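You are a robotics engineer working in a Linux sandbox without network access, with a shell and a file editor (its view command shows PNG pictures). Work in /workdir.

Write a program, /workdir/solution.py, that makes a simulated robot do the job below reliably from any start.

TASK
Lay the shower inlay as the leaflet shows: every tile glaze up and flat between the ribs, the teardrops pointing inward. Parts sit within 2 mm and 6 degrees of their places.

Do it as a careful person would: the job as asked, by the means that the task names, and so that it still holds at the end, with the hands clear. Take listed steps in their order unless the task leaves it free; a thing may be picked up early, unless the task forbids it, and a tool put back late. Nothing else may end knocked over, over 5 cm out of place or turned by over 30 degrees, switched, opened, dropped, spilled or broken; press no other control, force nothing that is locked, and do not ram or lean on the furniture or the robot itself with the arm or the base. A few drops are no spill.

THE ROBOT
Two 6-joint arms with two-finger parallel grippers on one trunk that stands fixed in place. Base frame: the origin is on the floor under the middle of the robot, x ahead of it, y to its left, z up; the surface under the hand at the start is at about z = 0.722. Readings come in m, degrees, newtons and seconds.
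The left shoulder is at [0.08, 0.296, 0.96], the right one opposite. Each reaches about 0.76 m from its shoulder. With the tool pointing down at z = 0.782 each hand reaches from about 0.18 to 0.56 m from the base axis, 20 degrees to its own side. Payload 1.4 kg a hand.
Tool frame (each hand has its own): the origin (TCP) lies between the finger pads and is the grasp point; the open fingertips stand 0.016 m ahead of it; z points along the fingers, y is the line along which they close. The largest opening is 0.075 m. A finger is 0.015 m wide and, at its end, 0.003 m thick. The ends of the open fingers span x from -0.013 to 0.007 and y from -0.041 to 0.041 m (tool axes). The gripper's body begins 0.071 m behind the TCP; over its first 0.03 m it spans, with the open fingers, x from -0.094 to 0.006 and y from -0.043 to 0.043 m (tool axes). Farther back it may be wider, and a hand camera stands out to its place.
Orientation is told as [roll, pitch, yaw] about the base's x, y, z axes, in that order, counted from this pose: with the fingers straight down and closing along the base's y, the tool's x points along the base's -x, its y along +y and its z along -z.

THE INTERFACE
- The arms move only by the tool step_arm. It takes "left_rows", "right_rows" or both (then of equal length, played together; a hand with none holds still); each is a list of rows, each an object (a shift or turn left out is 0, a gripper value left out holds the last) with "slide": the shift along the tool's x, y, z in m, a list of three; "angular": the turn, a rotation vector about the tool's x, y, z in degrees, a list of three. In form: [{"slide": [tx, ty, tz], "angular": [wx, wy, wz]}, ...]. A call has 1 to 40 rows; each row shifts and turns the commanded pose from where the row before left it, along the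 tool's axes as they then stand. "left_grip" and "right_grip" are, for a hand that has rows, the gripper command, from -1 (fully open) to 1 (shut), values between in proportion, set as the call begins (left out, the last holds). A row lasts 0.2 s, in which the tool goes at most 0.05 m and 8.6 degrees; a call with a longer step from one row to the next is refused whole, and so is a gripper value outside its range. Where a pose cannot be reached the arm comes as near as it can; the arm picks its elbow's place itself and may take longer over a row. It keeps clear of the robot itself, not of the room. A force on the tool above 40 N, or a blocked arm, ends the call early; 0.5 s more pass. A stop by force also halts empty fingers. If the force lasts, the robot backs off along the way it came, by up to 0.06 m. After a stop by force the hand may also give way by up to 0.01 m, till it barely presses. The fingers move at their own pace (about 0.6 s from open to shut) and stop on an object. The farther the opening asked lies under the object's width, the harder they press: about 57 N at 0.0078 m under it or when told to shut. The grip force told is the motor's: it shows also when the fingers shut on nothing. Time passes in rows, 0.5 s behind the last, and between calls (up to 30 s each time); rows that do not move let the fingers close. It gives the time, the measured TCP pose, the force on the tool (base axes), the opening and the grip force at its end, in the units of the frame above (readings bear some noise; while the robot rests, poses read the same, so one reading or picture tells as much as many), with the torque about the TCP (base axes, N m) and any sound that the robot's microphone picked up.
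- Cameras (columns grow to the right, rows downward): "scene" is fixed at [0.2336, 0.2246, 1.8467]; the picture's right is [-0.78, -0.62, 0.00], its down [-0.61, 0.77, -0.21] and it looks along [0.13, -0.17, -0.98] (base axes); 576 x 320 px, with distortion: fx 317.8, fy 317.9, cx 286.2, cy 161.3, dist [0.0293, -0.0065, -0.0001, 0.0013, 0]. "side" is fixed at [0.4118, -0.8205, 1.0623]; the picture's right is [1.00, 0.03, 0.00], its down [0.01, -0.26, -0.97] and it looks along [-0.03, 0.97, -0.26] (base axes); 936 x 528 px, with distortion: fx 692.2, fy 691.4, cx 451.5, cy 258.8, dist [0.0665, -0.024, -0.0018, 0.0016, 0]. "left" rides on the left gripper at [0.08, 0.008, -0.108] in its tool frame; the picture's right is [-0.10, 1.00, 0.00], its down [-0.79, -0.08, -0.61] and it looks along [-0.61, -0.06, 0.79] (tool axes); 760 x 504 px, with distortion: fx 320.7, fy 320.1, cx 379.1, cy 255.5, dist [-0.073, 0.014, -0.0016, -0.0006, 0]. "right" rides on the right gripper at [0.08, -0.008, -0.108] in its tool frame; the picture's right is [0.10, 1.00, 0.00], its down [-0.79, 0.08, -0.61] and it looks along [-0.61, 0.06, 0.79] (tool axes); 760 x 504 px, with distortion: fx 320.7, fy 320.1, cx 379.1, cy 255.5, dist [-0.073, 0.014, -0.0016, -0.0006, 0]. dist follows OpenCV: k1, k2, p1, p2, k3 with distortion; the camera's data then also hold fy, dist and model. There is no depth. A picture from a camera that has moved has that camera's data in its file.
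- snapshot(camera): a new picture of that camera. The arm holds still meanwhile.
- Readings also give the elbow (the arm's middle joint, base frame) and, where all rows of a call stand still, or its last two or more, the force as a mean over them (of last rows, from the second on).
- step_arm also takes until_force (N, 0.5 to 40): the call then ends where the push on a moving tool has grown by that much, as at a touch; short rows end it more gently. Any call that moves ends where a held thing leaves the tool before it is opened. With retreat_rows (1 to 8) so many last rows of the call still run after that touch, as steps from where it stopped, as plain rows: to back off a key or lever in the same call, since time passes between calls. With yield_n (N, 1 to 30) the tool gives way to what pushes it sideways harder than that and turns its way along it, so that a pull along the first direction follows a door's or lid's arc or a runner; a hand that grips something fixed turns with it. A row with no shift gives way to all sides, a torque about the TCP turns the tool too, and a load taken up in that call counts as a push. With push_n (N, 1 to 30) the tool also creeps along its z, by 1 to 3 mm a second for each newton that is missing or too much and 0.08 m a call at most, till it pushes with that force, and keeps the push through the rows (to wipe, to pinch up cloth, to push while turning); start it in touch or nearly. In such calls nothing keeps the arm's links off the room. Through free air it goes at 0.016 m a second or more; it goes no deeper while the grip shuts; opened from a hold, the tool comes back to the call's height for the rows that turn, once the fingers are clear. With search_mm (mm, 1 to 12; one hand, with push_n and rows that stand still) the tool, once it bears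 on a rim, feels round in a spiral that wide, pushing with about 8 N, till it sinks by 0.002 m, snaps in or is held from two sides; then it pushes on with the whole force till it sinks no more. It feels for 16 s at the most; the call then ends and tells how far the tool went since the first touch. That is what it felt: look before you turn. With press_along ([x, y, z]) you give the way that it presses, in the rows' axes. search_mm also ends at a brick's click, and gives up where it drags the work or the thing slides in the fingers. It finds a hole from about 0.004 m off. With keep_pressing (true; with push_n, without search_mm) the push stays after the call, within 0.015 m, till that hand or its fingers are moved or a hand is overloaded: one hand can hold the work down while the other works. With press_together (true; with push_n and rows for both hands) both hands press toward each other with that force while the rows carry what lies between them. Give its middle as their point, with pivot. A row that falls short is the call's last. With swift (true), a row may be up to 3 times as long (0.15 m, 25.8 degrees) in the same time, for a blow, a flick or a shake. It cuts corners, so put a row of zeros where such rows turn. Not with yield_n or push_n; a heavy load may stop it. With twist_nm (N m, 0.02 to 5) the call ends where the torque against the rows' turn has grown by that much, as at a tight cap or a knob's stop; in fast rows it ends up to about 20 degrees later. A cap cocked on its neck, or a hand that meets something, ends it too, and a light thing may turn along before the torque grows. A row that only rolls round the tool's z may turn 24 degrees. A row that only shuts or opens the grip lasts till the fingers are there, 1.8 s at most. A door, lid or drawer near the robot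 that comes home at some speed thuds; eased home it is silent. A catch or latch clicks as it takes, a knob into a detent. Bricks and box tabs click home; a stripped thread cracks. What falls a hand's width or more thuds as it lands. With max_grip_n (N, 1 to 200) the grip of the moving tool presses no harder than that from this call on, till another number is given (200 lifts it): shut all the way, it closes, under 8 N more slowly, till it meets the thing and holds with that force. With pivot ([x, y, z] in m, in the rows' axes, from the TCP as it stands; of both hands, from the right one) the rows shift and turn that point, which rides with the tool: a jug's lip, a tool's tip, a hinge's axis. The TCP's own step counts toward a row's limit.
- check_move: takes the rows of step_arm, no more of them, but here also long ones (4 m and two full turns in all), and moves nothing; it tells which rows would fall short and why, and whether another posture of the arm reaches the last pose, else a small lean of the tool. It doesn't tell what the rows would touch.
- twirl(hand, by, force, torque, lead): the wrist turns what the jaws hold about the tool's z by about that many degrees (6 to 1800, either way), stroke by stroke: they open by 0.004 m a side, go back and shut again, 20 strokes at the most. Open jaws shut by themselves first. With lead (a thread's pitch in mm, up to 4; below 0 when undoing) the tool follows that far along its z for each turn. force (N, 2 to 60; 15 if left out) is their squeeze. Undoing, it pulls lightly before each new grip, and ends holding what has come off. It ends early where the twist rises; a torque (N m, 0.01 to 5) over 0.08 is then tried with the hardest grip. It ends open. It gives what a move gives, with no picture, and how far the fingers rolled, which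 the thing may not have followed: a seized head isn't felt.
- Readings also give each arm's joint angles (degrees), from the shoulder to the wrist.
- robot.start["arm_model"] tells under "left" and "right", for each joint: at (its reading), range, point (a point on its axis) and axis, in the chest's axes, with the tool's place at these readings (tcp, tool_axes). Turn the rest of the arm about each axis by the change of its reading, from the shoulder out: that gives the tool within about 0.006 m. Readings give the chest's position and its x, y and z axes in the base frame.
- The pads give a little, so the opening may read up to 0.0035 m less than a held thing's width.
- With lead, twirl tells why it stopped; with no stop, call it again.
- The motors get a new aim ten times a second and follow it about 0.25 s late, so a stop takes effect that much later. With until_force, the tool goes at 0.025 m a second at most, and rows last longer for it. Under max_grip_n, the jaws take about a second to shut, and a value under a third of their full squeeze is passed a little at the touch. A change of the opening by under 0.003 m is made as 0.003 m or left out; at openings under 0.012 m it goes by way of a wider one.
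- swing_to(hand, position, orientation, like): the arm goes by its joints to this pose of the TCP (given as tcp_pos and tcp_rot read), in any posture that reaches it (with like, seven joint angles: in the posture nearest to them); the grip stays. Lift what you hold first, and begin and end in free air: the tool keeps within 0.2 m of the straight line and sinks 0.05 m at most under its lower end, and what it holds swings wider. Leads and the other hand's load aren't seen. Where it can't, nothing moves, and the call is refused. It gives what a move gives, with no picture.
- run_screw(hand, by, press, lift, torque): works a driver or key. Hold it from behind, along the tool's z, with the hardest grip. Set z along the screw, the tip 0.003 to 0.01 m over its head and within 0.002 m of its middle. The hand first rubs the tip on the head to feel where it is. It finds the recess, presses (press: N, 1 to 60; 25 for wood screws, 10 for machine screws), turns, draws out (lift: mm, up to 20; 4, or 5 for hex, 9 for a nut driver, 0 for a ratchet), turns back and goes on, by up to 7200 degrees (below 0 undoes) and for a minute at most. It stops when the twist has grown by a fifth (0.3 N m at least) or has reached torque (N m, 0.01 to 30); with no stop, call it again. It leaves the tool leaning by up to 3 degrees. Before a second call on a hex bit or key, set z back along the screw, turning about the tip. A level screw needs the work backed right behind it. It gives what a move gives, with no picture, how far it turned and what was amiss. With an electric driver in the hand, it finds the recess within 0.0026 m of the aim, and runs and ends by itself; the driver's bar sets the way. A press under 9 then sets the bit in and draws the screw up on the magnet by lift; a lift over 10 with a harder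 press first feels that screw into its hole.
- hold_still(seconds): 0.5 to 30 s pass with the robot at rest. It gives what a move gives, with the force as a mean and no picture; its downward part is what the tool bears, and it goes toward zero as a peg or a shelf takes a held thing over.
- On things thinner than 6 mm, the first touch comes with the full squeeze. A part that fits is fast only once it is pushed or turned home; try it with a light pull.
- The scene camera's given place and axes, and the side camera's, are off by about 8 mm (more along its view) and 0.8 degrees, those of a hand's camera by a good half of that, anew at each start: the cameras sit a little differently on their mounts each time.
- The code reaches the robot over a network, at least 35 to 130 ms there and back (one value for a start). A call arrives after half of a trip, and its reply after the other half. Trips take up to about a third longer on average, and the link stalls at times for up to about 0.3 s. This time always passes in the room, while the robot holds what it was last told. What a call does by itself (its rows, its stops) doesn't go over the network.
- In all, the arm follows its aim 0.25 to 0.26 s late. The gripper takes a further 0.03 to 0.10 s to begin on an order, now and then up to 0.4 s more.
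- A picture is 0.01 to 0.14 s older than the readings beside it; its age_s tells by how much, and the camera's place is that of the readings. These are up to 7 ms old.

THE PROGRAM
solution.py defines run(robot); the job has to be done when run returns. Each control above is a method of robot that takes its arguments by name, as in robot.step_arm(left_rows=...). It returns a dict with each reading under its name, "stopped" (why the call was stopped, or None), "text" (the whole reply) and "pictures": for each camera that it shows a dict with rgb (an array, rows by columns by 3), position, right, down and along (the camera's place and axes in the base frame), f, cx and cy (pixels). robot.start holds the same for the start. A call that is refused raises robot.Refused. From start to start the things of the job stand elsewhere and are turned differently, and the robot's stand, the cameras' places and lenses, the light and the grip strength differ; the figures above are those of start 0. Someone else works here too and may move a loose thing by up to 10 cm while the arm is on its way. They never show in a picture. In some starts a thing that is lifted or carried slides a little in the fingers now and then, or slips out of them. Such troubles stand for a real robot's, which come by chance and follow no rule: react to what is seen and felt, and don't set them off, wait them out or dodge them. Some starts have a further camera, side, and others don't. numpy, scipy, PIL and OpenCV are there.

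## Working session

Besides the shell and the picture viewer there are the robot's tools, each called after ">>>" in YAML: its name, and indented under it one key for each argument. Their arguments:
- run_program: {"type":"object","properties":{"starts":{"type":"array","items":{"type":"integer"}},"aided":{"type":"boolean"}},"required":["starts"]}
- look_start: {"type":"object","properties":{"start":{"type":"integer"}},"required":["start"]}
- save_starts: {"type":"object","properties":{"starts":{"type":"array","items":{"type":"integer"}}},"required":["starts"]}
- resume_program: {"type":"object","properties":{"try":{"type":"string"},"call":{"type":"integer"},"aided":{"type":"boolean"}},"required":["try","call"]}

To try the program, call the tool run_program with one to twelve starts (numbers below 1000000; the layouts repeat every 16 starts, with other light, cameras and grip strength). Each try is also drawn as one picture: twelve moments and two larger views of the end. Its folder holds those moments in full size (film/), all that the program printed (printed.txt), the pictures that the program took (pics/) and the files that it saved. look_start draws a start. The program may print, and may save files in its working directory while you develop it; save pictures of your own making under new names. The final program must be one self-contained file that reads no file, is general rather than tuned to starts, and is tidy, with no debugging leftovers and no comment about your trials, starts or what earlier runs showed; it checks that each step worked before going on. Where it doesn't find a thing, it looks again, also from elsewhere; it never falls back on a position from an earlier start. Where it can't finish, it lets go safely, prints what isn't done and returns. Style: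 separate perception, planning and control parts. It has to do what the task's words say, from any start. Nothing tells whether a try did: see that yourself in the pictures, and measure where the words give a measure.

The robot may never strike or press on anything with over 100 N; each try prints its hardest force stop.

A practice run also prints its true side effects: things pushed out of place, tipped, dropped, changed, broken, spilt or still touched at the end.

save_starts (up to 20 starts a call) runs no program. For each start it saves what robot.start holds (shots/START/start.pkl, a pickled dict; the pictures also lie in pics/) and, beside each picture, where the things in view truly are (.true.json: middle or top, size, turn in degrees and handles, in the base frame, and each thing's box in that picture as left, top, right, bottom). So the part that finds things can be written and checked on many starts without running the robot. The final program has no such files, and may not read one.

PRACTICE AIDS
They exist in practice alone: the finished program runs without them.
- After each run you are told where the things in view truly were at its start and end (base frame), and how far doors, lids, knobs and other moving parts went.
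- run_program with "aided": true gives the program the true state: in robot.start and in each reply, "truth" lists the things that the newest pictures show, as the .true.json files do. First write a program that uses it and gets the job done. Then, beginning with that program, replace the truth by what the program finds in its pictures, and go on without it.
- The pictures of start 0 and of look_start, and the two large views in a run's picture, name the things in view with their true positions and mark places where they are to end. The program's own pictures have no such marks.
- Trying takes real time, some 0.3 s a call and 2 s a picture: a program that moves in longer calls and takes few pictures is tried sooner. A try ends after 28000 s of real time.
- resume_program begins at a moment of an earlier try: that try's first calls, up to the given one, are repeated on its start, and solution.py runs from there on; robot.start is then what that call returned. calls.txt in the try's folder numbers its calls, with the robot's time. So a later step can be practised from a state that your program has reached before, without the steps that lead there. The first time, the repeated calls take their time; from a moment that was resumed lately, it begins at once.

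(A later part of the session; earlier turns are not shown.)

```bash
cd /workdir; cat src/50_kinematics.py src/60_paths.py src/70_hand.py
```

```text
# ======================================================================================
# Planning: the arm's kinematics and its errors
# ======================================================================================

HAND_IN_TOOL = pose(np.diag([-1.0, 1, -1]), (5 * MM, 0, 15.9 * MM))


class Arm:
    """Closed-form kinematics of one arm, for the hand's poses as the robot reads them."""

    LOW = np.array([-140, -80, 10, -86, -80, -116]) * DEG
    HIGH = np.array([140, 112, 157, 86, 80, 116]) * DEG
    BEND = 13.76 * DEG

    def __init__(self, start, side):
        model = start["arm_model"][side]
        points, axes = np.array(model["point"]), np.array(model["tool_axes"])
        self.base = points[0] * [1, 1, 0] + start["chest position"]
        self.offset = norm((points[1] - points[0])[:2])
        wrist = points[6] + axes[2] * ((points[5] - points[6]) @ axes[2])
        self.links = norm(np.diff([points[1], points[3], points[4], wrist], axis=0))
        self.wrist = apply(invert(HAND_IN_TOOL), axes @ (wrist - model["tcp"]))

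    def _plane(self, hands):
        """The arm's heading, and in its plane the hand's turn, its pitch and the forearm's end."""
        turn, last = hands[..., :3, :3], self.links[2]
        wrist = hands[..., :3, 3] + turn @ self.wrist - self.base
        heading = np.arctan2(wrist[..., 1], wrist[..., 0])
        turn = attitude(-heading) @ turn
        pitch = np.arctan2(-turn[..., 0, 2], -turn[..., 2, 2]) % (2 * np.pi)
        out = norm(wrist[..., :2]) - self.offset - last * np.sin(pitch)
        return heading, turn, pitch, out, wrist[..., 2] - last * np.cos(pitch)

    def stretch(self, hands):
        """By how far a pose lies beyond the straight arm."""
        return np.hypot(*self._plane(hands)[3:]) - self.links[:2].sum()

    def joints(self, hands):
        """Heading, shoulder, elbow, and the wrist's pitch, sway and roll."""
        upper, fore, _ = self.links
        heading, turn, pitch, out, up = self._plane(hands)
        cosine = (out ** 2 + up ** 2 - upper ** 2 - fore ** 2) / (2 * upper * fore)
        elbow = np.arccos(np.clip(cosine, -1, 1))
        shoulder = np.arctan2(out, up) - np.arctan2(fore * np.sin(elbow), upper + fore * np.cos(elbow))
        level = np.cos(pitch)[..., None] * turn[..., 0, :] - np.sin(pitch)[..., None] * turn[..., 2, :]
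        return np.stack([heading, shoulder, elbow, pitch - shoulder - elbow - self.BEND,
                         np.arcsin(np.clip(-turn[..., 1, 2], -1, 1)),
                         np.arctan2(level[..., 1], -level[..., 0])], -1)

    def hands(self, joints):
        heading, shoulder, elbow, pitch, sway, roll = np.moveaxis(joints, -1, 0)
        angles = np.stack([shoulder, shoulder + elbow, shoulder + elbow + pitch + self.BEND], -1)
        out, up = self.offset + np.sin(angles) @ self.links, np.cos(angles) @ self.links
        wrist = self.base + np.stack([out * np.cos(heading), out * np.sin(heading), up], -1)
        turn = attitude(heading, np.pi - angles[..., 2]) @ attitude(0.0, 0.0, sway) @ attitude(roll)
        return pose(turn, wrist - turn @ self.wrist)

    def nearest(self, hands, margin):
        """The poses that come of keeping every joint this far from its limits."""
        joints = self.joints(hands)
        low, high = self.LOW + margin, self.HIGH - margin
        joints += (np.clip(joints, low, high) - joints)[..., 2:3] * [0, -0.5, 1, -0.5, 0, 0]
        return self.hands(np.clip(joints, low, high))

    def margin(self, hands):
        """How far the tightest joint is from its limit; below zero the pose is out of reach."""
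        joints = self.joints(hands)
        return np.minimum(joints - self.LOW, self.HIGH - joints).min(-1)

    def error_basis(self, hands):
        """How each error of the arm twists the hand, and each error's usual size.

        The errors are the base's and the hand's misplacement and, for each joint, an offset,
        a sag under gravity, a wave over its turn and its play. The last twelve are short-lived.
        """
        joints = self.joints(hands)
        heading, shoulder, elbow, pitch = np.moveaxis(joints[..., :4], -1, 0)
        tip, turn = hands[..., :3, 3], hands[..., :3, :3]
        facing = attitude(heading)
        out, side, up = np.moveaxis(facing, -1, 0)

        def along(angle):
            return out * np.sin(angle)[..., None] + up * np.cos(angle)[..., None]

        def hinge(axis, point):
            return np.concatenate([axis, np.cross(axis, tip - point)], -1)

        def slide(axis):
            return np.concatenate([0 * axis, axis], -1)

        last = shoulder + elbow + pitch + self.BEND
        points = [self.base + 0 * tip, self.base + self.offset * out]
        for length, angle in zip(self.links, (shoulder, shoulder + elbow, last)):
            points.append(points[-1] + length * along(angle))
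        points.append(points[-1])
        axes = [up, side, side, side, along(last + np.pi / 2), turn[..., 2]]
        hinges = [hinge(axis, point) for axis, point in zip(axes, points)]
        masses = [(1.3, (points[1] + points[2]) / 2), (1.0, (points[2] + points[3]) / 2),
                  (0.85, (points[3] + points[4]) / 2), (0.7, tip + turn @ [0.035, 0, 0.105])]
        world = [axis + 0 * tip for axis in np.eye(3)]
        columns = [(hinge(axis, self.base), size) for axis, size in zip(world, (0.008, 0.008, 0.03))]
        columns += [(slide(axis), size) for axis, size in zip(world, (0.02, 0.02, 0.004))]
        for axis in np.moveaxis(turn, -1, 0):
            columns += [(hinge(axis, tip), 0.006), (slide(axis), 0.0015)]
        for k, (twist, size) in enumerate(zip(hinges, (0.02, 0.02, 0.02, 0.045, 0.035, 0.035))):
            columns += [(twist, size)] + [(twist * wave(joints[..., k, None]), 0.008)
                                          for wave in (np.sin, np.cos)]
            if 0 < k < 5:
                load = sum(9.8 * mass * np.cross(centre - points[k], axes[k])[..., 2]
                           for mass, centre in masses[k - 1:])
                columns.append((twist * load[..., None], 0.003 if k < 3 else 0.01))
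        columns += zip(hinges, np.array([0.1, 0.04, 0.05, 0.08, 0.08, 0.12]) * DEG)
        columns += [(hinge(axis, tip), 0.1 * DEG) for axis in world]
        columns += [(slide(axis), 0.45 * MM) for axis in world]
        return np.stack([twist for twist, _ in columns], -1), np.array([size for _, size in columns])


class Calibration:
    """A Kalman filter that learns where the hand truly is for a pose that the robot reads."""

    def __init__(self, arm, reading):
        self.arm, self.reading = arm, reading
        self.sizes = arm.error_basis(reading)[1]
        self.errors = np.zeros(len(self.sizes))
        self.covariance = np.diag(self.sizes ** 2)

    def moved(self, reading):
        travel = np.abs(self.arm.joints(reading) - self.arm.joints(self.reading))
        distance = norm(twist_between(self.reading, reading) * [0.15, 0.15, 0.15, 1, 1, 1])
        kept = np.ones(len(self.errors))
        kept[-12:-6] = np.exp(-travel / (0.6 * DEG) - distance / 0.05)
        kept[-6:] = 0.97 * np.exp(-distance / 0.08)
        self.errors *= kept
        self.covariance = self.covariance * np.outer(kept, kept) + np.diag((1 - kept ** 2) * self.sizes ** 2)
        self.reading = reading

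    def _twists(self, readings):
        return self.arm.error_basis(readings)[0] @ self.errors

    def true(self, reading):
        return displace(reading, self._twists(reading))

    def uncertainty(self):
        basis = self.arm.error_basis(self.reading)[0]
        return basis @ self.covariance @ basis.T

    def to_read(self, hands):
        """The poses to ask for so that the hand truly comes to these."""
        readings = hands
        for _ in range(2):
            twists = self._twists(readings)
            back = Rotation.from_rotvec(-twists[..., :3].reshape(-1, 3)).as_matrix()
            readings = pose(back.reshape(hands.shape[:-2] + (3, 3)) @ hands[..., :3, :3],
                            hands[..., :3, 3] - twists[..., 3:])
        return readings

    def learn(self, view):
        """Take in a view's fitted pose, whose fit began from this filter's forecast."""
        basis = self.arm.error_basis(self.reading)[0]
        forecast = basis @ self.covariance @ basis.T
        gain = self.covariance @ basis.T @ np.linalg.inv(forecast)
        self.errors += gain @ (twist_between(self.reading, view.hand) - basis @ self.errors)
        self.covariance -= gain @ (forecast - view.covariance) @ gain.T
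        self.covariance = (self.covariance + self.covariance.T) / 2


# ======================================================================================
# Planning: ways and viewpoints
# ======================================================================================

def polar(hand, where):
    """A pose as heading, distance and height of the fingertips, and yaw, lean and roll."""
    out = where[:2, 3] - hand.arm.base[:2]
    heading = np.arctan2(out[1], out[0])
    yaw, lean, roll = angles_of(where)
    return np.array([heading, norm(out), where[2, 3], wrap(yaw - heading), lean, roll])


def from_polar(hand, values):
    heading, distance, height, yaw, lean, roll = np.moveaxis(np.asarray(values), -1, 0)
    x, y = hand.arm.base[:2]
    position = np.stack([x + distance * np.cos(heading), y + distance * np.sin(heading), height], -1)
    return pose(attitude(heading + yaw, lean, roll), position)


def route(hand, start, end, pace):
    """Poses to ask for on a way round the shoulder, drawn in where the arm would not reach."""
    first, last = polar(hand, start), polar(hand, end)
    part = np.linspace(0, 1, 41)[:, None]
    path = from_polar(hand, first + part * (last - first))
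    room = trunk_clearance(path)
    path[:, 0, 3] += np.maximum(np.minimum(np.interp(part[:, 0], (0, 1), room[[0, -1]]), 0.02) - room, 0)
    margins = np.clip(hand.margin(path[[0, -1]]), 0, 6 * DEG)
    path = hand.arm.nearest(hand.calibration.to_read(path), np.interp(part, (0, 1), margins))
    steps = np.array([twist_between(*pair) for pair in zip(path, path[1:])])
    length = np.r_[0, np.cumsum(np.maximum(norm(steps[:, 3:]) / pace, norm(steps[:, :3]) / (7.5 * DEG)))]
    count = int(1.5 * length[-1]) + 2
    time = np.arange(1, count + 1) / count
    index = np.interp(time * time * (3 - 2 * time) * length[-1], length, np.arange(41))
    whole = np.minimum(index.astype(int), 39)
    return [displace(path[k], steps[k] * (i - k)) for i, k in zip(index, whole)]


def viewpoint(hand, point, distance, yaw, lean=0.0):
    """A pose within reach, near this yaw and lean, that shows the point clear of the fingers."""
    options = np.array(list(itertools.product(
        np.arange(-180, 180, 15), np.arange(-20, 41, 10), np.arange(-30, 31, 10)))) * DEG
    turns = attitude(yaw + options[:, 0], *options[:, 1:].T)
    gaze = np.array([np.sin(15 * DEG), 0, -np.cos(15 * DEG)])
    hands = pose(turns, point - turns @ (hand.mount[:3, 3] + distance * gaze))
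    slant = np.arccos(-(turns @ gaze)[:, 2])
    cost = slant + 0.25 * np.abs(options[:, 0]) + 0.8 * np.abs(options[:, 1] - lean)
    cost += 30 * np.maximum(8 * DEG - hand.margin(hands), 0)
    cost += 100 * np.maximum(TABLE + 0.05 - hands[:, 2, 3], 0)
    cost += 100 * np.maximum(0.01 - trunk_clearance(hands), 0)
    return hands[cost.argmin()]


def trunk_clearance(hands):
    """How far the camera and the gripper's body stay in front of the robot's trunk."""
    parts = np.array([[-0.075, 0, 0.125], [0, 0.025, 0.1], [0, -0.025, 0.1], [0.08, 0, 0.1]])
    return hands[..., 0, 3] + (hands[..., 0, :3] @ parts.T).min(-1) - 0.182


def hand_points(opening):
    """Points on the outside of the fingers, and on the lower corners of the body and camera."""
    finger = np.array([[-1.3, 2.7, 0], [0, 0, 0], [6.5, 3, 2.5], [13, 0, 5], [13, 3.5, 5],
                       [-1.3, 4.4, 10], [8, 4.4, 10], [17.5, 4.4, 10], [17.5, 0, 10],
                       [-1.3, 6, 20], [12, 6, 20], [26.5, 6, 20], [-1.3, 7.6, 29],
                       [34.5, 7.6, 29], [49.5, 14, 46], [-1.5, 23, 66]]) * MM + [0, opening / 2, 0]
    body = np.array([[-1, 43, 85], [50, 43, 85], [99, 43, 85], [99, 0, 85],
                     [-92, 25, 108], [-92, 0, 108]]) * MM
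    half = np.r_[finger, body]
    return np.r_[half, half * [1, -1, 1]]


def clearance(hands, points, obstacles):
    """The least distance, roughly, from these points of each hand to the table or an obstacle."""
    points = points @ hands[..., :3, :3].swapaxes(-1, -2) + hands[..., None, :3, 3]
    least = points[..., 2] - TABLE + MM
    low = least < 0.06
    near, gaps = points[low], least[low]
    first, last = near[:, :2].min(0, initial=9) - 0.01, near[:, :2].max(0, initial=-9) + 0.01
    for outline, top in obstacles:
        if (outline.max(0) > first).all() and (outline.min(0) < last).all():
            normals = outward_normals(outline)
            beside = (near[:, :2] @ normals.T - (outline * normals).sum(1)).max(1)
            gaps = np.minimum(gaps, np.maximum(beside, near[:, 2] - top))
    least[low] = gaps
    return least.min(-1)


def overhang(hands, free_till):
    """How far the gripper would jut over the leaflet, which leans back behind the tiles."""
    parts = np.array([[0.099, 0.043, 0.085], [0.099, -0.043, 0.085], [0, 0.043, 0.085],
                      [0, -0.043, 0.085], [-0.092, 0, 0.108]])
    ahead = (hands[..., 0, :3] - 0.55 * hands[..., 2, :3]) @ parts.T
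    return ahead.max(-1) - np.maximum(free_till - hands[..., 0, 3], 0.03)


# ======================================================================================
# Control: one hand
# ======================================================================================

class Hand:
    """Moves a hand to true poses, works its fingers and takes its pictures."""

    SHORT = ("out of reach", "would meet")

    def __init__(self, robot, side):
        self.robot, self.side = robot, side
        self.sign = 1 if side == "left" else -1
        self.arm = Arm(robot.start, side)
        self.reply = robot.start
        self.aim = self.reading()
        self.calibration = Calibration(self.arm, self.aim)
        self.nominal_mount = invert(self.aim) @ camera_pose(robot.start["pictures"][side])
        self.mount = self.nominal_mount
        self.load = self.grip = None
        self.parked = False
        self.free_lag = 0.0

    def _read(self, name):
        return self.reply[f"{self.side}_{name}"]

    def reading(self):
        turn = Rotation.from_euler("xyz", self._read("tcp_rot"), degrees=True).as_matrix()
        return pose(turn @ HAND_IN_TOOL[:3, :3], self._read("tcp_pos")) @ HAND_IN_TOOL

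    def opening(self):
        return self._read("gripper_width")

    def force(self):
        return np.array(self._read("force"))

    def where(self):
        return self.calibration.true(self.calibration.reading)

    def lag(self):
        """How far the hand stays above its commanded pose."""
        return self.calibration.reading[2, 3] - self.aim[2, 3]

    def blocked(self):
        return bool(self.reply.get("stopped")) or self.lag() > self.free_lag + 6 * MM

    def margin(self, hands):
        return self.arm.margin(self.calibration.to_read(hands))

    def _play(self, aims, **options):
        """Run the commanded pose through these poses; False if the call ended early."""
        for first in range(0, len(aims), 40):
            chain = np.array([self.aim, *aims[first:first + 40]]) @ invert(HAND_IN_TOOL)
            rows = [{"slide": step[:3, 3].tolist(),
                     "angular": Rotation.from_matrix(step[:3, :3]).as_rotvec(degrees=True).tolist()}
                    for step in invert(chain[:-1]) @ chain[1:]]
            self.reply = self.robot.step_arm(**{self.side + "_rows": rows}, **options)
            self.calibration.moved(self.reading())
            if self.reply["stopped"] or any(words in self.reply["text"] for words in self.SHORT):
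                self.aim = self.reading()
                return False
            self.aim = chain[-1] @ HAND_IN_TOOL
        return True

    def move(self, *waypoints, pace=0.035, **options):
        """Go through true poses, at most pace metres a row."""
        legs = zip((self.where(), *waypoints), waypoints)
        path = [aim for leg in legs for aim in route(self, *leg, pace)]
        lag = twist_between(self.calibration.reading, self.aim)
        fade = np.minimum(np.arange(1, len(path) + 1) / 2, 1)
        aims = [displace(aim, lag * (1 - part)) for aim, part in zip(path, fade)]
        arrived = self._play(aims + aims[-1:], **options)
        self.parked, self.free_lag = False, self.lag()
        return arrived

    def adjust(self, twist, rest=0, **options):
        """Add a small twist to the commanded pose, which keeps what the joints lag behind it."""
        rows = int(max(norm(twist[3:]) / (4 * MM), norm(twist[:3]) / (2 * DEG))) + 1
        aims = [displace(self.aim, twist * (k + 1) / rows) for k in range(rows)]
        return self._play(aims + aims[-1:] * rest, **options)

    def glide(self, way):
        """Shift the hand slowly, keeping whatever it presses with."""
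        start, end = self.calibration.to_read(np.array([self.where(), shift(*way) @ self.where()]))
        return self.adjust(twist_between(start, end), rest=2)

    def set_opening(self, opening, **options):
        grip = float(np.clip(1 - 2 * opening / WIDEST, -1, 1))
        return self._play([self.aim], **{self.side + "_grip": grip}, **options)

    def view(self):
        picture = self.robot.snapshot(camera=self.side)["pictures"][self.side]
        return View(picture, self.where(), self.calibration.uncertainty(), self.mount, self.opening())
```

```bash
cd /workdir; cat src/65_plans.py
```

```text
# ======================================================================================
# Planning: grasps, transfers and drags
# ======================================================================================

DEPTHS = {"octagon": 5 * MM, "dot": 5 * MM, "strip": 6.5 * MM}
RELEASE = 5 * MM
LOWEST = 6 * MM
STRIP_ROLLS = np.array([0, 4, -4, 8, -8, 12, -12, 16, -16]) * DEG


def grasp_pose(shape, face, lean, offset, roll, opening, depth):
    """The hand in the tile's frame, with the part of the pads that touches centred on it."""
    _, width, height = SIZES[shape]
    bearing = depth * (1 / np.tan(max(21 * DEG + lean, 21 * DEG)) - np.tan(lean)) / 3
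    bearing += 2 * MM * max(-lean / (21 * DEG), 0)
    sine, cosine = abs(np.sin(roll)), np.cos(roll)
    wanted = depth * (1 - cosine) + width / 2 * sine
    possible = (height - depth - (opening / 2 + 3 * MM) * sine - 1.2 * MM) / cosine
    middle = flat(0, 0, 0, face * 2 * np.pi / SYMMETRY[shape]) @ shift(-offset - bearing, 0, height - depth)
    return middle @ pose(attitude(0.0, 0.0, roll)) @ pose(attitude(0.0, lean), (0, 0, -min(wanted, possible)))


class Grasps:
    """The ways to take a tile of one shape, by style, face and hold.

    The hold (lean and offset) lasts till the tile is set down. The style (roll, opening and
    depth) matters only for taking it, as the tile turns flush with the pads.
    """

    def __init__(self, shape):
        width, depth = SIZES[shape][1], DEPTHS[shape]
        if shape == "strip":
            offsets = np.array([45, 60, 75, 90]) * MM
            styles = [(roll * DEG, width + play * MM, depth, (roll / 14) ** 2 + (13 - play) / 10)
                      for roll in (0, 8, -8, 15, -15, 21, -21, 26, -26) for play in (13, 9)]
        else:
            offsets = [0.0]
            styles = [(0.0, width + play * MM, part * depth, (13 - play) / 12 + 5 * (1 - part))
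                      for play in (13, 7) for part in (1, 0.65)]
        holds = list(itertools.product(np.arange(-15, 41, 5) * DEG, offsets))
        self.poses = np.array([[[grasp_pose(shape, face, *hold, *style[:3]) for hold in holds]
                                for face in range(SYMMETRY[shape])] for style in styles])
        self.openings, self.style_costs = np.array(styles).T[[1, 3]]
        best, breadth = np.array((-5, 16) if shape == "strip" else (-12, 35)) * DEG
        self.hold_costs = np.array([((lean - best) / breadth) ** 2 + (offset / 0.08) ** 4
                                    for lean, offset in holds])


GRASPS = {shape: Grasps(shape) for shape in SIZES}


def settled_grip(hand_pose, tile, grasp):
    """The tile's pose in the hand once the pads have centred it and turned it flush."""
    face = attitude(angles_of(grasp)[0])[:, 1]
    grip = invert(hand_pose) @ tile.pose
    normal = grip[:3, :3] @ face
    spot = grasp[:3, 3] - face * (grasp[:3, 3] @ face)
    edges = apply(grip, [[*(spot + side * face * tile.width / 2)[:2], tile.height] for side in (-1, 1)])
    turn = Rotation.from_rotvec(np.cross(normal, (0, 1, 0)) / np.sqrt(normal[1])).as_matrix()
    grip = about(edges[edges[:, 2].argmin()], pose(turn)) @ grip
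    grip[1, 3] = 0
    return grip


def strip_stages(hand, goal, tray):
    """Where a strip goes in turn: its near end dips into the channel, slides home, and it levels."""
    end = np.sign(invert(hand.grip)[0, 3])
    inward = np.sign((invert(goal) @ tray.pose)[1, 3])
    rolled = goal @ pose(attitude(0.0, 0.0, STRIP_ROLLS))
    margins = hand.margin(raised(rolled, 0.02) @ invert(hand.grip))
    roll = STRIP_ROLLS[np.argmax(np.minimum(margins, 7 * DEG))]
    tip = (end * hand.load.length / 2, 0, 0)

    def stage(height, back, aside, pitch):
        turn = about(tip, pose(attitude(0.0, -end * pitch * DEG) @ attitude(0.0, 0.0, roll)))
        lift = height * MM + hand.load.width / 2 * abs(np.sin(roll))
        return goal @ shift(-end * back * MM, inward * aside * MM, lift) @ turn

    return [stage(13, 3, 0.9, 2.5), stage(6, 3, 0.7, 2.5), stage(5.5, -0.5, 0.5, 2.2), stage(2, -0.2, 0.2, 0)]


def drag_spot(tile, along, direction):
    """Where to press on a tile. A strip that is drawn sideways tips unless its back edge is hooked."""
    heading = direction @ tile.pose[:2, :2]
    if tile.shape != "strip":
        return np.r_[heading * tile.width / 4, tile.height]
    hooked = abs(heading[1]) > 0.3
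    return np.array([along, -np.sign(heading[1]) * hooked * (tile.width / 2 + 1.5 * MM), tile.height])


def dragged(tile, spot, step):
    """Where a tile comes when a fingertip that rests at a spot on it takes a small step."""
    arm = tile.pose[:2, :2] @ spot[:2]
    turn = (arm[0] * step[1] - arm[1] * step[0]) / ((tile.length / 3.7) ** 2 + arm @ arm)
    return Tile(tile.kind, shift(*step) @ about(apply(tile.pose, spot), flat(0, 0, 0, turn)) @ tile.pose)


class Transfer:
    """A hand takes a tile by a grasp and sets it down at a goal, in a slot or on the table."""

    def __init__(self, cost=np.inf, hand=None, tile=None, grasp=None, opening=None, goal=None):
        self.cost, self.hand, self.tile = cost, hand, tile
        self.grasp, self.opening, self.goal = grasp, opening, goal
        self.slot = None


class Drag:
    """A hand presses its shut fingertips on a tile and draws it along a way."""

    def __init__(self, cost=np.inf, hand=None, tile=None, contact=None, way=None):
        self.cost, self.hand, self.tile = cost, hand, tile
        self.contact, self.way = contact, way
        self.slot = self.end = None


def cheapest(plans):
    return min(plans, key=lambda plan: plan.cost, default=Transfer())


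class Planner:
    """Chooses the next tile, the hand and the way, for the world as it is now."""

    EASY = 4.0
    DETOUR = 1.5

    def __init__(self, world, hands):
        self.world, self.hands = world, hands
        self.random = np.random.default_rng(0)
        self.whim = 0.0

    def choose(self, slots):
        """The next thing to do toward filling these slots; its cost is infinite if there is none."""
        stray = self.world.stray()
        below = stray and self.world.slot_under(stray)
        if below and stray.shape != "strip" and below.nudges < 4:
            return self.nudge(stray, below)
        kinds = [slot.kind for slot in slots]
        tiles = [stray] if stray else [tile for tile in self.world.loose if tile.kind in kinds]
        slots = [slot for slot in self.world.empty() if slot.kind in [tile.kind for tile in tiles]]
        if not slots:
            return Transfer()
        places = [self.places(slot.kind, self.world.place_of(slot), stray) for slot in slots]
        table = [[self.transfer(tile, picks, *place) if tile.kind == slot.kind else Transfer()
                  for slot, place in zip(slots, places)]
                 for tile, picks in zip(tiles, map(self.picks, tiles))]
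        costs = np.array([[min(plan.cost, 50 + 50 * (tile.kind != slot.kind))
                           + 0.3 * norm(tile.middle() - self.world.place_of(slot)[:3, 3])
                           for slot, plan in zip(slots, row)] for tile, row in zip(tiles, table)])
        pairs = sorted(zip(*linear_sum_assignment(costs)), key=lambda pair: costs[pair])
        for i, j in pairs:
            plan = table[i][j]
            plan.slot = slots[j]
            if plan.cost > self.EASY and tiles[i].kind == slots[j].kind:
                plan = cheapest([plan, self.drag(tiles[i], places[j]), self.restage(tiles[i], places[j])])
            if np.isfinite(plan.cost):
                return plan
        return self.make_room(tiles[pairs[0][0]])

    def pose_costs(self, hand, hands, opening, obstacles, room):
        """What it costs to work at each pose: infinite out of reach or too near an obstacle."""
        costs = np.full(hands.shape[:-2], np.inf)
        chance = hand.arm.stretch(hands) < 0.03
        hands = hands[chance]
        if len(hands):
            margin = np.minimum(hand.margin(hands), hand.margin(raised(hands, 0.04)) + 3 * DEG)
            gap, trunk = clearance(hands, hand_points(opening), obstacles), trunk_clearance(hands)
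            cost = (np.maximum(1 - margin / (20 * DEG), 0) ** 2 * 1.5 + np.maximum(0.01 - trunk, 0) * 100
                    + np.maximum(room + 2 * MM - gap, 0) / (4 * MM)
                    + self.whim * self.random.random(len(hands)))
            fits = (margin > 3 * DEG) & (gap > room) & (trunk > -0.03)
            fits &= overhang(hands, self.world.tray.pose[0, 3] + 0.22) < 0
            costs[chance] = np.where(fits, cost, np.inf)
        return costs

    def picks(self, tile, but=None):
        """For each hand, by face and hold: the cost and the style of the best way to take a tile."""
        grasps, obstacles = GRASPS[tile.shape], self.world.obstacles(but or tile)
        results = []
        for hand in self.hands:
            costs = np.empty(grasps.poses.shape[:3])
            for opening in set(grasps.openings):
                styles = grasps.openings == opening
                hands = tile.pose @ grasps.poses[styles]
                costs[styles] = self.pose_costs(hand, hands, opening, obstacles, 1.8 * MM)
            costs += grasps.style_costs[:, None, None] + norm(tile.pose[:2, 3] - hand.arm.base[:2])
            results.append((costs.min(0), costs.argmin(0)))
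        return results

    def places(self, kind, goal, but=None):
        """The goal and, for each hand, by face and hold: the cost of setting a tile down there."""
        shape, in_tray = SHAPES[kind], goal[2, 3] > TABLE
        rolls = STRIP_ROLLS if shape == "strip" and in_tray else np.zeros(1)
        above = raised(goal, (LOWEST + 2 * MM) * in_tray) @ pose(attitude(0.0, 0.0, rolls))
        hands, obstacles = above[:, None, None] @ GRASPS[shape].poses[0], self.world.obstacles(but)
        extra = (rolls[:, None, None] / (8 * DEG)) ** 2 + GRASPS[shape].hold_costs * (1 if in_tray else 0.1)
        return goal, [(self.pose_costs(hand, hands, SIZES[shape][1] + RELEASE, obstacles, MM) + extra).min(0)
                      for hand in self.hands]

    def transfer(self, tile, picks, goal, places):
        """The best way, over both hands and the turns at which the tile looks the same."""
        grasps, count, plans = GRASPS[tile.shape], SYMMETRY[tile.shape], []
        for turn in range(1 if tile.kind == "blue" else count):
            turned = goal @ flat(0, 0, 0, turn * 2 * np.pi / count)
            swing = abs(angles_of(invert(tile.pose) @ turned)[0])
            for hand, (taking, styles), setting in zip(self.hands, picks, places):
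                total = taking + np.roll(setting, -turn, axis=0) + 0.2 * swing
                index = np.unravel_index(total.argmin(), total.shape)
                style = styles[index]
                plans.append(Transfer(total[index], hand, tile, grasps.poses[style][index],
                                      grasps.openings[style], turned))
        return cheapest(plans)

    def free_places(self, tile):
        """Poses on the table beside the tray where the tile would have room, the nearest first."""
        centre, others = self.world.tray.pose[:2, 3], self.world.obstacles(tile)
        offsets = itertools.product(np.arange(-0.08, 0.17, 0.03), np.arange(-0.39, 0.4, 0.03))
        for point in centre + sorted(offsets, key=lambda offset: norm(np.array(offset))):
            for yaw in np.arange(8 if tile.shape == "strip" or tile.kind == "blue" else 1) * 45 * DEG:
                there = Tile(tile.kind, flat(*point, TABLE, yaw))
                outline = there.footprint()
                if (outline[:, 0].min() > centre[0] - 0.12 and np.abs(outline[:, 1]).max() < 0.47
                        and all(gap_between(outline, other) > 0.02 for other, _ in others)):
                    yield there

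    def restage(self, tile, place, away_from=None):
        """Carry a tile to a free place from which it is easier to lay."""
        picks, plans = self.picks(tile), []
        if min(costs.min() for costs, _ in picks) == np.inf:
            return Transfer()
        spots = (there for there in self.free_places(tile)
                 if away_from is None or gap_between(there.footprint(), away_from.footprint()) > 0.08)
        for there in itertools.islice(spots, 60):
            plan = self.transfer(tile, picks, *self.places(tile.kind, there.pose, tile))
            if np.isfinite(plan.cost):
                plan.cost += self.DETOUR + self.transfer(there, self.picks(there, tile), *place).cost
                plans.append(plan)
        return cheapest(plans)

    def make_room(self, stuck):
        """Carry off the nearest neighbour of a tile that can be neither taken nor dragged."""
        others = [tile for tile in self.world.loose if tile is not stuck]
        for tile in sorted(others, key=lambda tile: gap_between(tile.footprint(), stuck.footprint()))[:4]:
            slots = [slot for slot in self.world.empty() if slot.kind == tile.kind] or self.world.slots[-1:]
            plan = self.restage(tile, self.places(tile.kind, self.world.place_of(slots[0])), stuck)
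            if np.isfinite(plan.cost):
                return plan
        return Transfer()

    def contact(self, tile, spot, way):
        """The best drag with the fingertips at this spot of a tile, by the hand's poses alone."""
        yaws, leans, rolls = np.array(list(itertools.product(
            range(-105, 106, 15), range(-10, 31, 10), (0, 15, -15, 30, -30, 40, -40, 48, -48, 55, -55)))).T * DEG
        point, obstacles, plans = apply(tile.pose, spot), self.world.obstacles(tile), []
        for hand in self.hands:
            out = point[:2] - hand.arm.base[:2]
            turns = attitude(np.arctan2(out[1], out[0]) + yaws, leans, rolls)
            lowest = np.outer(-np.sign(rolls), [0, 2.7 * MM, 0])
            hands = pose(turns, point - np.einsum("nij,nj->ni", turns, lowest))
            costs = (leans ** 2 + rolls ** 2) * 1.5 + 0.1 * np.abs(yaws) + norm(out)
            for there in (hands, shift(*way) @ hands):
                costs += self.pose_costs(hand, raised(there, 4 * MM), 0, obstacles, 2 * MM) / 2
            plans.append(Drag(costs.min(), hand, tile, hands[costs.argmin()], way))
        return cheapest(plans)

    def nudge(self, tile, slot):
        """Draw a tile that has come to rest on a rib into its pocket."""
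        toward = unit((self.world.place_of(slot) - tile.pose)[:2, 3])
        spot = np.r_[-4 * MM * toward @ tile.pose[:2, :2], tile.height]
        gap = norm((self.world.place_of(slot) - tile.pose)[:2, 3])
        plan = self.contact(tile, spot, toward * (gap + 4 * MM))
        plan.slot = slot
        return plan

    def shortfall(self, tile):
        """By about how far a tile lies beyond an easy grasp."""
        spots = apply(tile.pose, np.outer(np.linspace(-1, 1, 5) * (tile.length - tile.width) / 3, (1, 0, 0)))
        outs = np.array([spots[:, :2] - hand.arm.base[:2] for hand in self.hands])
        return (norm(outs) - 0.56 - 0.04 * np.abs(unit(outs) @ tile.pose[:2, 0])).min()

    def slides(self, tile, spot, direction):
        """The ways that a tile can be dragged in this direction, each with where it ends."""
        centre = self.world.tray.pose[0, 3]
        others = [(other, min(gap_between(tile.footprint(), other), 6 * MM))
                  for other, _ in self.world.obstacles(tile)]
        start, ends = tile.footprint(), []
        for count in range(1, 10):
            tile = dragged(tile, spot, 0.01 * direction)
            outline = tile.footprint()
            if (outline[:, 0].min() < min(start[:, 0].min(), centre - 0.12)
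                    or outline[:, 0].max() > max(start[:, 0].max() + 0.012, centre + 0.22)
                    or np.abs(outline[:, 1]).max() > max(np.abs(start[:, 1]).max(), 0.47)
                    or any(gap_between(outline, other) < least for other, least in others)):
                break
            ends.append((0.01 * count * direction, tile))
        return ends[::-2]

    def drag(self, tile, place):
        """Drag a tile to where it is easier to take, or at least nearer."""
        options, now = [], self.shortfall(tile)
        alongs = np.array([-100, -55, 0, 55, 100]) * MM if tile.shape == "strip" else [0]
        for along, direction in itertools.product(alongs if tile.on_table() else [], circle(1, 12)):
            spot = drag_spot(tile, along, direction)
            for way, there in self.slides(tile, spot, direction):
                if self.shortfall(there) < max(now - 8 * MM, 0):
                    options.append((self.shortfall(there), spot, way, there))
        plans = []
        for short, spot, way, there in sorted(options, key=lambda option: option[0])[:80]:
            plan = self.contact(tile, spot, way)
            if np.isfinite(plan.cost):
                plan.end, then = there, self.transfer(there, self.picks(there, tile), *place).cost
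                plan.cost = self.DETOUR + 0.3 * plan.cost + 5 * norm(way) + min(then, 20 + 100 * max(short, 0))
                plans.append(plan)
        return cheapest(plans)

    def lookout(self):
        """A hand and a pose that show the part of the table that is known least."""
        point = self.world.least_known()
        hand = min(self.hands, key=lambda hand: norm(point[:2] - hand.arm.base[:2]) + 0.08 * hand.parked)
        out = point[:2] - hand.arm.base[:2]
        yaw = np.arctan2(out[1], out[0]) + self.random.uniform(-70, 70) * DEG
        return hand, viewpoint(hand, point, 0.29, yaw, -5 * DEG)
```

```bash
cd /workdir; cat src/80_skills.py src/90_job.py dev_common.py dev_c.py show.py build.py; ls; ls runs shots | head -60
```

```text
# ======================================================================================
# Control: taking, setting down and dragging tiles
# ======================================================================================

class Worker:
    """The skills of the two hands, each steered by its camera."""

    SQUEEZE = {"octagon": 25, "dot": 20, "strip": 45}
    AIM = {"octagon": 0.65 * MM, "dot": 0.55 * MM, "strip": 0.6 * MM}
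    CRUISE = TABLE + 50 * MM
    PRESS = 5 * MM

    def __init__(self, world, hands):
        self.world, self.hands = world, hands

    def park(self, hand):
        if not hand.parked:
            self.cross(hand, flat(0.33, hand.sign * 0.44, 0.90, hand.sign * 0.3))
            hand.parked = True

    def travel(self, hand, *stops, pace=0.035):
        for other in self.hands:
            if other is not hand:
                self.park(other)
        self.cross(hand, *stops, pace=pace)

    def cross(self, hand, *stops, pace=0.035):
        """Rise clear of the tiles, cross over and come down."""
        level = self.CRUISE + 0.015 * bool(hand.load and hand.load.shape == "strip")
        way = [hand.where(), *stops]
        way = [raised(where, max(level - where[2, 3], 0)) for where in way] + [stops[-1]]
        way = [end for start, end in zip([hand.where()] + way, way) if norm(twist_between(start, end)) > 2 * MM]
        if way and not hand.move(*way, pace=pace):
            raise Trouble(f"the {hand.side} hand did not get there")

    def approach(self, hand, tile, where):
        """Come above a pose given in the tile's frame, and find the tile there anew."""
        self.travel(hand, raised(tile.pose @ where, 45 * MM))
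        self.world.look(hand, search=True)
        found = self.world.nearest(tile, 12 * MM)
        if found is None or found.score < 0.55:
            self.world.lose(found or tile)
            raise Trouble("the tile is not where it was")
        turn = angles_of(invert(found.pose) @ tile.pose)[0]
        drift = wrap(turn, 2 * np.pi / SYMMETRY[tile.shape])
        if abs(turn if tile.kind == "blue" else drift) > 10 * DEG:
            raise Trouble("the tile has turned")
        found.pose = found.pose @ flat(0, 0, 0, turn - drift)
        return found

    def close_in(self, hand, tile, where, tolerance):
        """Bring the hand to a pose given in the tile's frame, picture by picture."""
        for attempt in range(6):
            view = self.world.look(hand)
            if tile.score < 0.45:
                raise Trouble("the tile is not where it was")
            error = twist_between(view.hand, tile.pose @ where)
            slack = 1 + 0.15 * attempt
            if (norm(error[3:5]) < tolerance * slack and abs(error[5]) < 1.0 * MM * slack
                    and norm(error[:3]) < 1.8 * DEG * slack or attempt == 5 or hand.blocked()):
                return
            hand.adjust(error * (1 if norm(error[3:]) > 3 * MM else 0.7), rest=1)

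    def take(self, plan):
        hand = plan.hand
        hand.set_opening(plan.opening)
        tile = self.approach(hand, plan.tile, plan.grasp)
        grasp = tile.pose @ plan.grasp
        hand.move(raised(grasp, tile.top() - grasp[2, 3] + 6 * MM), pace=0.02)
        self.close_in(hand, tile, plan.grasp, 1.8 * MM)
        hand.set_opening(0, max_grip_n=self.SQUEEZE[tile.shape])
        if abs(hand.opening() - tile.width + MM) > 3.5 * MM:
            if hand.opening() < 3 * MM and tile.shape == "dot":
                self.world.mirages.append(tile.middle())
            hand.set_opening(plan.opening)
            self.world.lose(tile)
            raise Trouble("the fingers missed the tile")
        self.world.loose.remove(tile)
        hand.load, hand.grip = tile, settled_grip(hand.where(), tile, plan.grasp)
        tile.in_hand, tile.spread = True, World.HELD

    def watch_load(self, hand):
        """Look at the tile in the fingers, and at what lies below it."""
        tile = hand.load
        view = self.world.look(hand)
        if abs(hand.opening() - tile.width + MM) > 4 * MM:
            raise Trouble("the tile has left the fingers")
        return view

    def steer(self, hand, goal, tolerance, window, tries):
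        """Bring the held tile over a goal and into a window of heights above it."""
        tile = hand.load
        marks = prism(tile_outline(tile.shape), 0, 0) / 2
        if tile.shape == "strip":
            marks = np.outer((1, 0), (np.sign(invert(hand.grip)[0, 3]) * tile.length / 2, 0, 0))
        for attempt in range(tries + 1):
            view = self.watch_load(hand)
            miss = apply(goal, marks) - apply(tile.pose, marks)
            high = -miss[0, 2] if tile.shape == "strip" else -miss[:, 2].mean()
            error = twist_between(tile.pose, goal)
            slack = 1 + 0.06 * attempt
            aligned = norm(miss[:, :2]).max() < tolerance * slack and norm(error[:2]) < 1.8 * DEG * slack
            level = window[0] * slack < high < window[1] * slack
            if aligned and level or attempt == tries or hand.blocked():
                return aligned and high < window[1] + 2 * MM
            error[:2] *= norm(error[:2]) > 1.0 * DEG
            error[5] *= not level or tile.shape == "strip" and norm(error[:2]) > 0
            error *= np.where(np.abs(error) > np.repeat((DEG, 2 * MM), 3), 0.95, 0.7)
            hand.adjust(twist_between(view.hand, displace(tile.pose, error) @ invert(tile.pose) @ view.hand), rest=1)

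    def stages(self, hand, plan):
        """The poses that the tile goes through on its way down, with tolerance and height window."""
        tile, goal, aim = hand.load, plan.goal, self.AIM[hand.load.shape]
        if plan.slot is None:
            return [(raised(goal, 1.5 * MM), 3 * MM, (-1.5 * MM, 1.5 * MM))]
        if tile.shape == "strip":
            limits = [(aim * 1.2, (-1.5 * MM, 3 * MM)), (aim * 2, (-2 * MM, 1.5 * MM)),
                      (aim, (-2 * MM, 2 * MM)), (aim * 1.6, (-2 * MM, 1.2 * MM))]
            return [(where, *limit) for where, limit in zip(strip_stages(hand, goal, self.world.tray), limits)]
        heights = np.arange(LOWEST, 13 * MM, 0.25 * MM)
        hands = np.array([raised(goal, height) for height in heights]) @ invert(hand.grip)
        gaps = clearance(hands, hand_points(tile.width + RELEASE), self.world.obstacles())
        height = heights[np.argmax(np.minimum(gaps, 1.5 * MM))]
        return [(raised(goal, 14 * MM), 1.5 * MM, (-2.5 * MM, 4 * MM)),
                (raised(goal, height), aim, (-1.2 * MM, 2 * MM))]

    def set_down(self, plan):
        hand, tile = plan.hand, plan.hand.load
        stages = self.stages(hand, plan)
        above = raised(stages[0][0], 10 * MM) @ invert(hand.grip)
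        inward = (self.world.tray.pose - hand.where())[:2, 3]
        detour = [shift(*0.7 * inward) @ hand.where()] * int(tile.shape == "strip" and inward[0] < -0.12)
        self.travel(hand, *detour, above, pace=0.025)
        for attempt in range(3):
            if attempt:
                hand.move(raised(hand.where(), 14 * MM), pace=0.01)
            if all(self.steer(hand, *stage, 9) for stage in stages):
                break
        self.open_and_rise(hand)
        return Tile(tile.kind, plan.goal)

    def open_and_rise(self, hand):
        hand.set_opening(hand.load.width + RELEASE)
        hand.load = None
        hand.move(raised(hand.where(), 35 * MM), pace=0.015)

    def let_go(self, hand):
        """After a mishap: lower whatever is still held till it touches, and come clear."""
        if hand.load:
            if hand.opening() > 5 * MM:
                hand.adjust(np.r_[0, 0, 0, 0, 0, TABLE - hand.where()[2, 3]], until_force=8)
            self.world.suspect(hand.where()[:3, 3], 0.05, 5)
            self.world.suspect(hand.load.middle(), 0.05, 2)
            self.open_and_rise(hand)

    def drag(self, plan):
        hand = plan.hand
        hand.set_opening(0, max_grip_n=10)
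        where = invert(plan.tile.pose) @ plan.contact
        tile = self.approach(hand, plan.tile, where)
        hover = invert(tile.pose) @ raised(tile.pose @ where, 4 * MM)
        hand.move(raised(tile.pose @ hover, 4 * MM), pace=0.02)
        self.close_in(hand, tile, hover, 1.2 * MM)
        gap = (hand.where() - tile.pose @ where)[2, 3]
        hand.glide([0, 0, -gap - self.PRESS])
        hand.glide([*plan.way, 0])
        hand.glide([*-3 * MM * unit(plan.way) * (tile.shape == "strip"), self.PRESS + 8 * MM])
        hand.move(raised(hand.where(), 30 * MM), pace=0.015)
        return tile


# ======================================================================================
# The job
# ======================================================================================

class Job:
    """Works through the leaflet, one checked action at a time."""

    ACTIONS = 90

    def __init__(self, robot):
        self.hands = [Hand(robot, side) for side in ("left", "right")]
        self.world = World()
        self.planner = Planner(self.world, self.hands)
        self.worker = Worker(self.world, self.hands)
        self.actions = 0

    def prepare(self):
        """Measure each camera's seat on its hand, and each arm's errors against the tray."""
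        for hand in self.hands:
            self.worker.park(hand)
            views = []
            for opening in (WIDEST, 28 * MM):
                hand.set_opening(opening)
                views.append(hand.view())
            hand.mount, _ = find_mount(views)
            hand.set_opening(0, max_grip_n=10)
        for hand in self.hands:
            self.find_tray(hand)
            for yaw, lean in ((-100, 0), (0, 15)):
                centre = self.world.tray.pose[:3, 3]
                self.worker.travel(hand, viewpoint(hand, centre, 0.2, hand.sign * yaw * DEG, lean * DEG))
                self.world.look(hand, search=True)

    def find_tray(self, hand):
        known = [] if self.world.tray is None else [self.world.tray.pose[:2, 3]] * 2
        points = known + [(0.44, 0.05), (0.44, 0.2), (0.44, -0.12), (0.55, 0.05), (0.33, 0.05)]
        for point, yaw in zip(points, itertools.cycle((-60, -20, -85))):
            self.worker.travel(hand, viewpoint(hand, np.r_[point, FLOOR], 0.3, hand.sign * yaw * DEG))
            if self.world.find_tray(hand):
                return
        raise Trouble("the tray was not found")

    def search(self, looks):
        """Look round, each time from elsewhere, till every tile is accounted for."""
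        for _ in range(looks):
            if not self.world.missing():
                return
            hand, where = self.planner.lookout()
            self.worker.travel(hand, where)
            self.world.look(hand, search=True)

    def act(self, plan):
        if isinstance(plan, Drag):
            tile = self.worker.drag(plan)
            tile.pose = plan.end.pose
            self.world.lose(tile)
            self.world.look(plan.hand, search=True)
        else:
            self.worker.take(plan)
            tile = self.worker.set_down(plan)
            if plan.slot:
                self.check(plan.hand, plan.slot)
            else:
                self.world.loose.append(tile)
                self.world.look(plan.hand, search=True)

    def check(self, hand, slot):
        slot.filled = True

    def complete(self, step):
        failures = 0
        while failures < 8 and self.actions < self.ACTIONS and not all(slot.filled for slot in step):
            self.actions += 1
            self.planner.whim = 0.7 * failures
            try:
                self.search(6)
                plan = self.planner.choose([slot for slot in step if not slot.filled])
                if not np.isfinite(plan.cost):
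                    raise Trouble("no tile can be had")
                self.act(plan)
                failures = 0
            except Trouble:
                failures += 1
                for hand in self.hands:
                    self.worker.let_go(hand)

    def work(self):
        self.prepare()
        self.search(24)
        for step in self.world.steps:
            self.complete(step)
        for hand in self.hands:
            self.worker.park(hand)


import pickle,time,traceback
LOG=[]
np.set_printoptions(suppress=True,linewidth=200,precision=2)
U=np.r_[[57.3]*3,[1e3]*3]
OUT=[]
def P(*a):
    if not OUT: OUT.append(open('log.txt','w'))
    print(*a,file=OUT[0],flush=True)
def ang(T): return angles_of(T)/DEG
_look=World.look
def look(self,hand,extra=(),search=False):
    w0=hand.where();loose0=[(t.kind,t.pose) for t in self.loose];g0=hand.grip
    v=_look(self,hand,extra,search)
    n=len(LOG)
    LOG.append(dict(side=hand.side,rgb=cv2.imencode('.png',v.rgb)[1],hand=v.hand,start=w0,cov=v.covariance,mount=v.mount,opening=v.opening,tray=self.tray.pose,f=v.focal[0],fy=v.focal[1],cx=v.centre[0],cy=v.centre[1],dist=v.distortion,
       loose=[(t.kind,t.pose,t.score) for t in self.loose],loose0=loose0,filled=[s.filled for s in self.slots],grip0=g0,load=hand.load and (hand.load.kind,hand.load.pose,hand.load.score),extra=[(t.kind,t.pose,t.score) for t in extra]))
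    s=f'  #{n} {hand.side[0]} sure{int(v.sure)}{int(v.on_tray)} d{twist_between(w0,v.hand)*U} z{(v.hand[2,3]-TABLE)/MM:.1f}'
    if hand.load:
        g=invert(v.hand)@hand.load.pose;s+=f' load {hand.load.score:.2f}/{hand.load.seen} g{g[:3,3]/MM}{ang(g)} w{hand.opening()/MM:.1f}'
    if search: s+=f' loose {len(self.loose)}'
    P(s);return v
World.look=look
_play=Hand._play
def play(self,aims,**o):
    ok=_play(self,aims,**o)
    if not ok: P('  !! play',self.side,self.reply['stopped'],self.reply['text'][:300].replace('\n',' | '))
    return ok
Hand._play=play
_adj=Hand.adjust
def adj(self,tw,*a,**k):
    ok=_adj(self,tw,*a,**k);P('    adjust',tw*U,'lag',twist_between(self.aim,self.reading())[3:]/MM,'F',self.force());return ok
Hand.adjust=adj
def save(robot): pickle.dump(dict(log=LOG,truth=robot.start.get('truth')),open('log.pkl','wb'))
_choose=Planner.choose
def choose(self,slots):
    t0=time.process_time();p=_choose(self,slots);dt=time.process_time()-t0
    if not np.isfinite(p.cost): P('NO PLAN',[str(s) for s in slots],[(t.kind,t.pose[:2,3]) for t in self.world.loose if t.kind in [s.kind for s in slots]],f'{dt:.1f}s')
    elif isinstance(p,Drag): P('PLAN drag',p.tile.kind,p.hand.side,f'{p.cost:.2f}',p.tile.pose[:3,3]/MM,ang(p.tile.pose),'spot',apply(invert(p.tile.pose),p.contact[:3,3])/MM,'att',ang(p.contact),'way',p.way/MM,p.slot,f'{dt:.1f}s t',p.hand.reply['t'])
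    else: P('PLAN take',p.tile.kind,p.hand.side,f'{p.cost:.2f}',p.tile.pose[:3,3]/MM,ang(p.tile.pose),'grasp',ang(p.grasp),(p.grasp[:3,3]/MM).round(1),round(p.opening/MM,1),p.slot or p.goal[:2,3],f'{dt:.1f}s t',p.hand.reply['t'])
    return p
Planner.choose=choose
def _init(self,*a):
    Exception.__init__(self,*a);P('TROUBLE',*a)
Trouble.__init__=_init
_steer=Worker.steer
def steer(self,hand,goal,*a):
    ok=_steer(self,hand,goal,*a);e=invert(goal)@hand.load.pose
    P('  steer',ok,'z',round((goal[2,3]-FLOOR)/MM,1),'err',e[:3,3]/MM,ang(e));return ok
Worker.steer=steer
_take=Worker.take
def take(self,plan):
    _take(self,plan);h=plan.hand;P('  took',round(h.opening()/MM,1),h._read('finger_force'),'grip',h.grip[:3,3]/MM,ang(h.grip))
Worker.take=take
def report(W):
    for t in W.loose: P('LOOSE',t.kind,*(t.pose[:2,3]).round(4),round(ang(t.pose)[0],1),round(t.range,2))
    P('TRAY',*W.tray.pose[:2,3].round(4),round(ang(W.tray.pose)[0],2),'missing',W.missing(),'looks',len(LOG))
def run(robot):
    try: run2(robot)
    except Exception: P(traceback.format_exc())
    save(robot)
def check(self,hand,slot):
    slot.filled=True;P('CHECK',slot,len(LOG));self.world.look(hand)
    T=self.world.place_of(slot);yaw=angles_of(hand.where())[0]
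    self.worker.travel(hand,viewpoint(hand,T[:3,3]+.07*unit(self.world.tray.pose[:3,3]-T[:3,3]),.2,yaw));self.world.look(hand)
Job.check=check
def run2(robot):
    J=Job(robot);W=J.world;K=J.worker
    J.prepare();J.search(24);report(W)
    J.complete(W.steps[0])
    for h in J.hands:
        K.travel(h,viewpoint(h,W.tray.pose[:3,3],.22,-h.sign*70*DEG));W.look(h)
    for h in J.hands: K.park(h)
from core import *
import pickle,sys
np.set_printoptions(suppress=True,linewidth=200,precision=2)
U=np.r_[[57.3]*3,[1e3]*3]
def load(run):
    D=pickle.load(open(f'runs/{run}/log.pkl','rb'));return D['log']
def mkview(e):
    e=dict(e);e['rgb']=cv2.imdecode(e['rgb'],1);return View(e,e['hand'],e['cov'],e['mount'],e['opening'])
def outline(im,v,kind,T,col,k=1,o0=(0,0)):
    t=Tile(kind,T);o=tile_outline(t.shape);n=20
    o=np.concatenate([np.linspace(a,b,n) for a,b in zip(o,np.roll(o,-1,0))])
    p=v.pixels_of(apply(T,np.c_[o,np.full(len(o),t.height)]))
    cv2.polylines(im,[np.round(((p-o0+.5)*k-.5)*16).astype(np.int32)],True,col,1,cv2.LINE_AA,4)
def panel(e,n,crop=None,k=1,draw=True):
    v=mkview(e);x0,y0,w,h=crop or (0,0,760,504)
    im=cv2.resize(v.rgb[y0:y0+h,x0:x0+w],None,fx=k,fy=k,interpolation=cv2.INTER_CUBIC if k>1 else cv2.INTER_AREA)
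    if draw:
        for kind,T,sc in e['loose']:
            if share_in_view(v,Tile(kind,T))>.1: outline(im,v,kind,T,(255,0,255) if sc>.6 else (0,255,255),k,(x0,y0))
        for kind,T,sc in e['extra']+([e['load']] if e['load'] else []): outline(im,v,kind,T,(255,0,0),k,(x0,y0))
    cv2.putText(im,str(n),(4,18),0,.6,(255,255,0),2);return im
if __name__=='__main__':
    L=load(sys.argv[1]);ns=[int(x) for x in sys.argv[2].split(',')];mode=sys.argv[3] if len(sys.argv)>3 else 'f'
    crop,k,c={'f':(None,.66,3),'c':((230,0,300,340),1.25,4),'z':((280,130,200,200),2,4),'F':(None,1,2)}[mode[0]]
    ims=[panel(L[n],n,crop,k,'n' not in mode) for n in ns];c=min(c,len(ims))
    while len(ims)%c: ims.append(ims[0]*0)
    cv2.imwrite('tmp/v.png',np.vstack([np.hstack(ims[i:i+c]) for i in range(0,len(ims),c)])[...,::-1])
import glob,sys
parts=sorted(glob.glob('/workdir/src/[0-9]*.py'))
code=''.join(open(p).read() for p in parts).rstrip()+'\n'
open('/workdir/core.py','w').write(code)
for extra in sys.argv[1:]:
    if extra!='final': code+='\n\n'+open(extra).read()
if len(sys.argv)>1: open('/workdir/solution.py','w').write(code)
if len(sys.argv)>1:
    import runpy
    print('run' in runpy.run_path('/workdir/solution.py'),len(code.split('\n')),'lines')
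base.py
build.py
core.py
dev_a.py
dev_b.py
dev_c.py
dev_common.py
dev_survey.py
fitlib.py
geo.py
kin.py
pics
runs
shots
show.py
solution.py
src
start0
t1.py
t10.py
t11.py
t2.py
t3.py
t3b.py
t4.py
t5.py
t6.py
t7.py
t8.py
t9.py
tmp
u1.py
u10.py
u2.py
u3.py
u4.py
u5.py
u6.py
u7.py
u8.py
u9.py
v1.py
v2.py
v3.py
v4.py
w1.py
w2.py
w3.py
w4.py
w5.py
w6.py
w7.py
w8.py
w9.py
x1.py
runs:
002_start1
003_start0
004_start0
005_start0
006_start1
006_start12
006_start2
006_start29
006_start3
006_start5
007_start0
007_start10
007_start13
007_start5
007_start6
007_start7
008_start0
008_start2
009_start2
010_start14
010_start2
010_start5
010_start8
011_start2
011_start5
011_start8
012_start1
012_start10
012_start13
012_start6
012_start8

shots:
0
1
10
11
12
13
14
15
2
3
4
5
6
7
8
9
```

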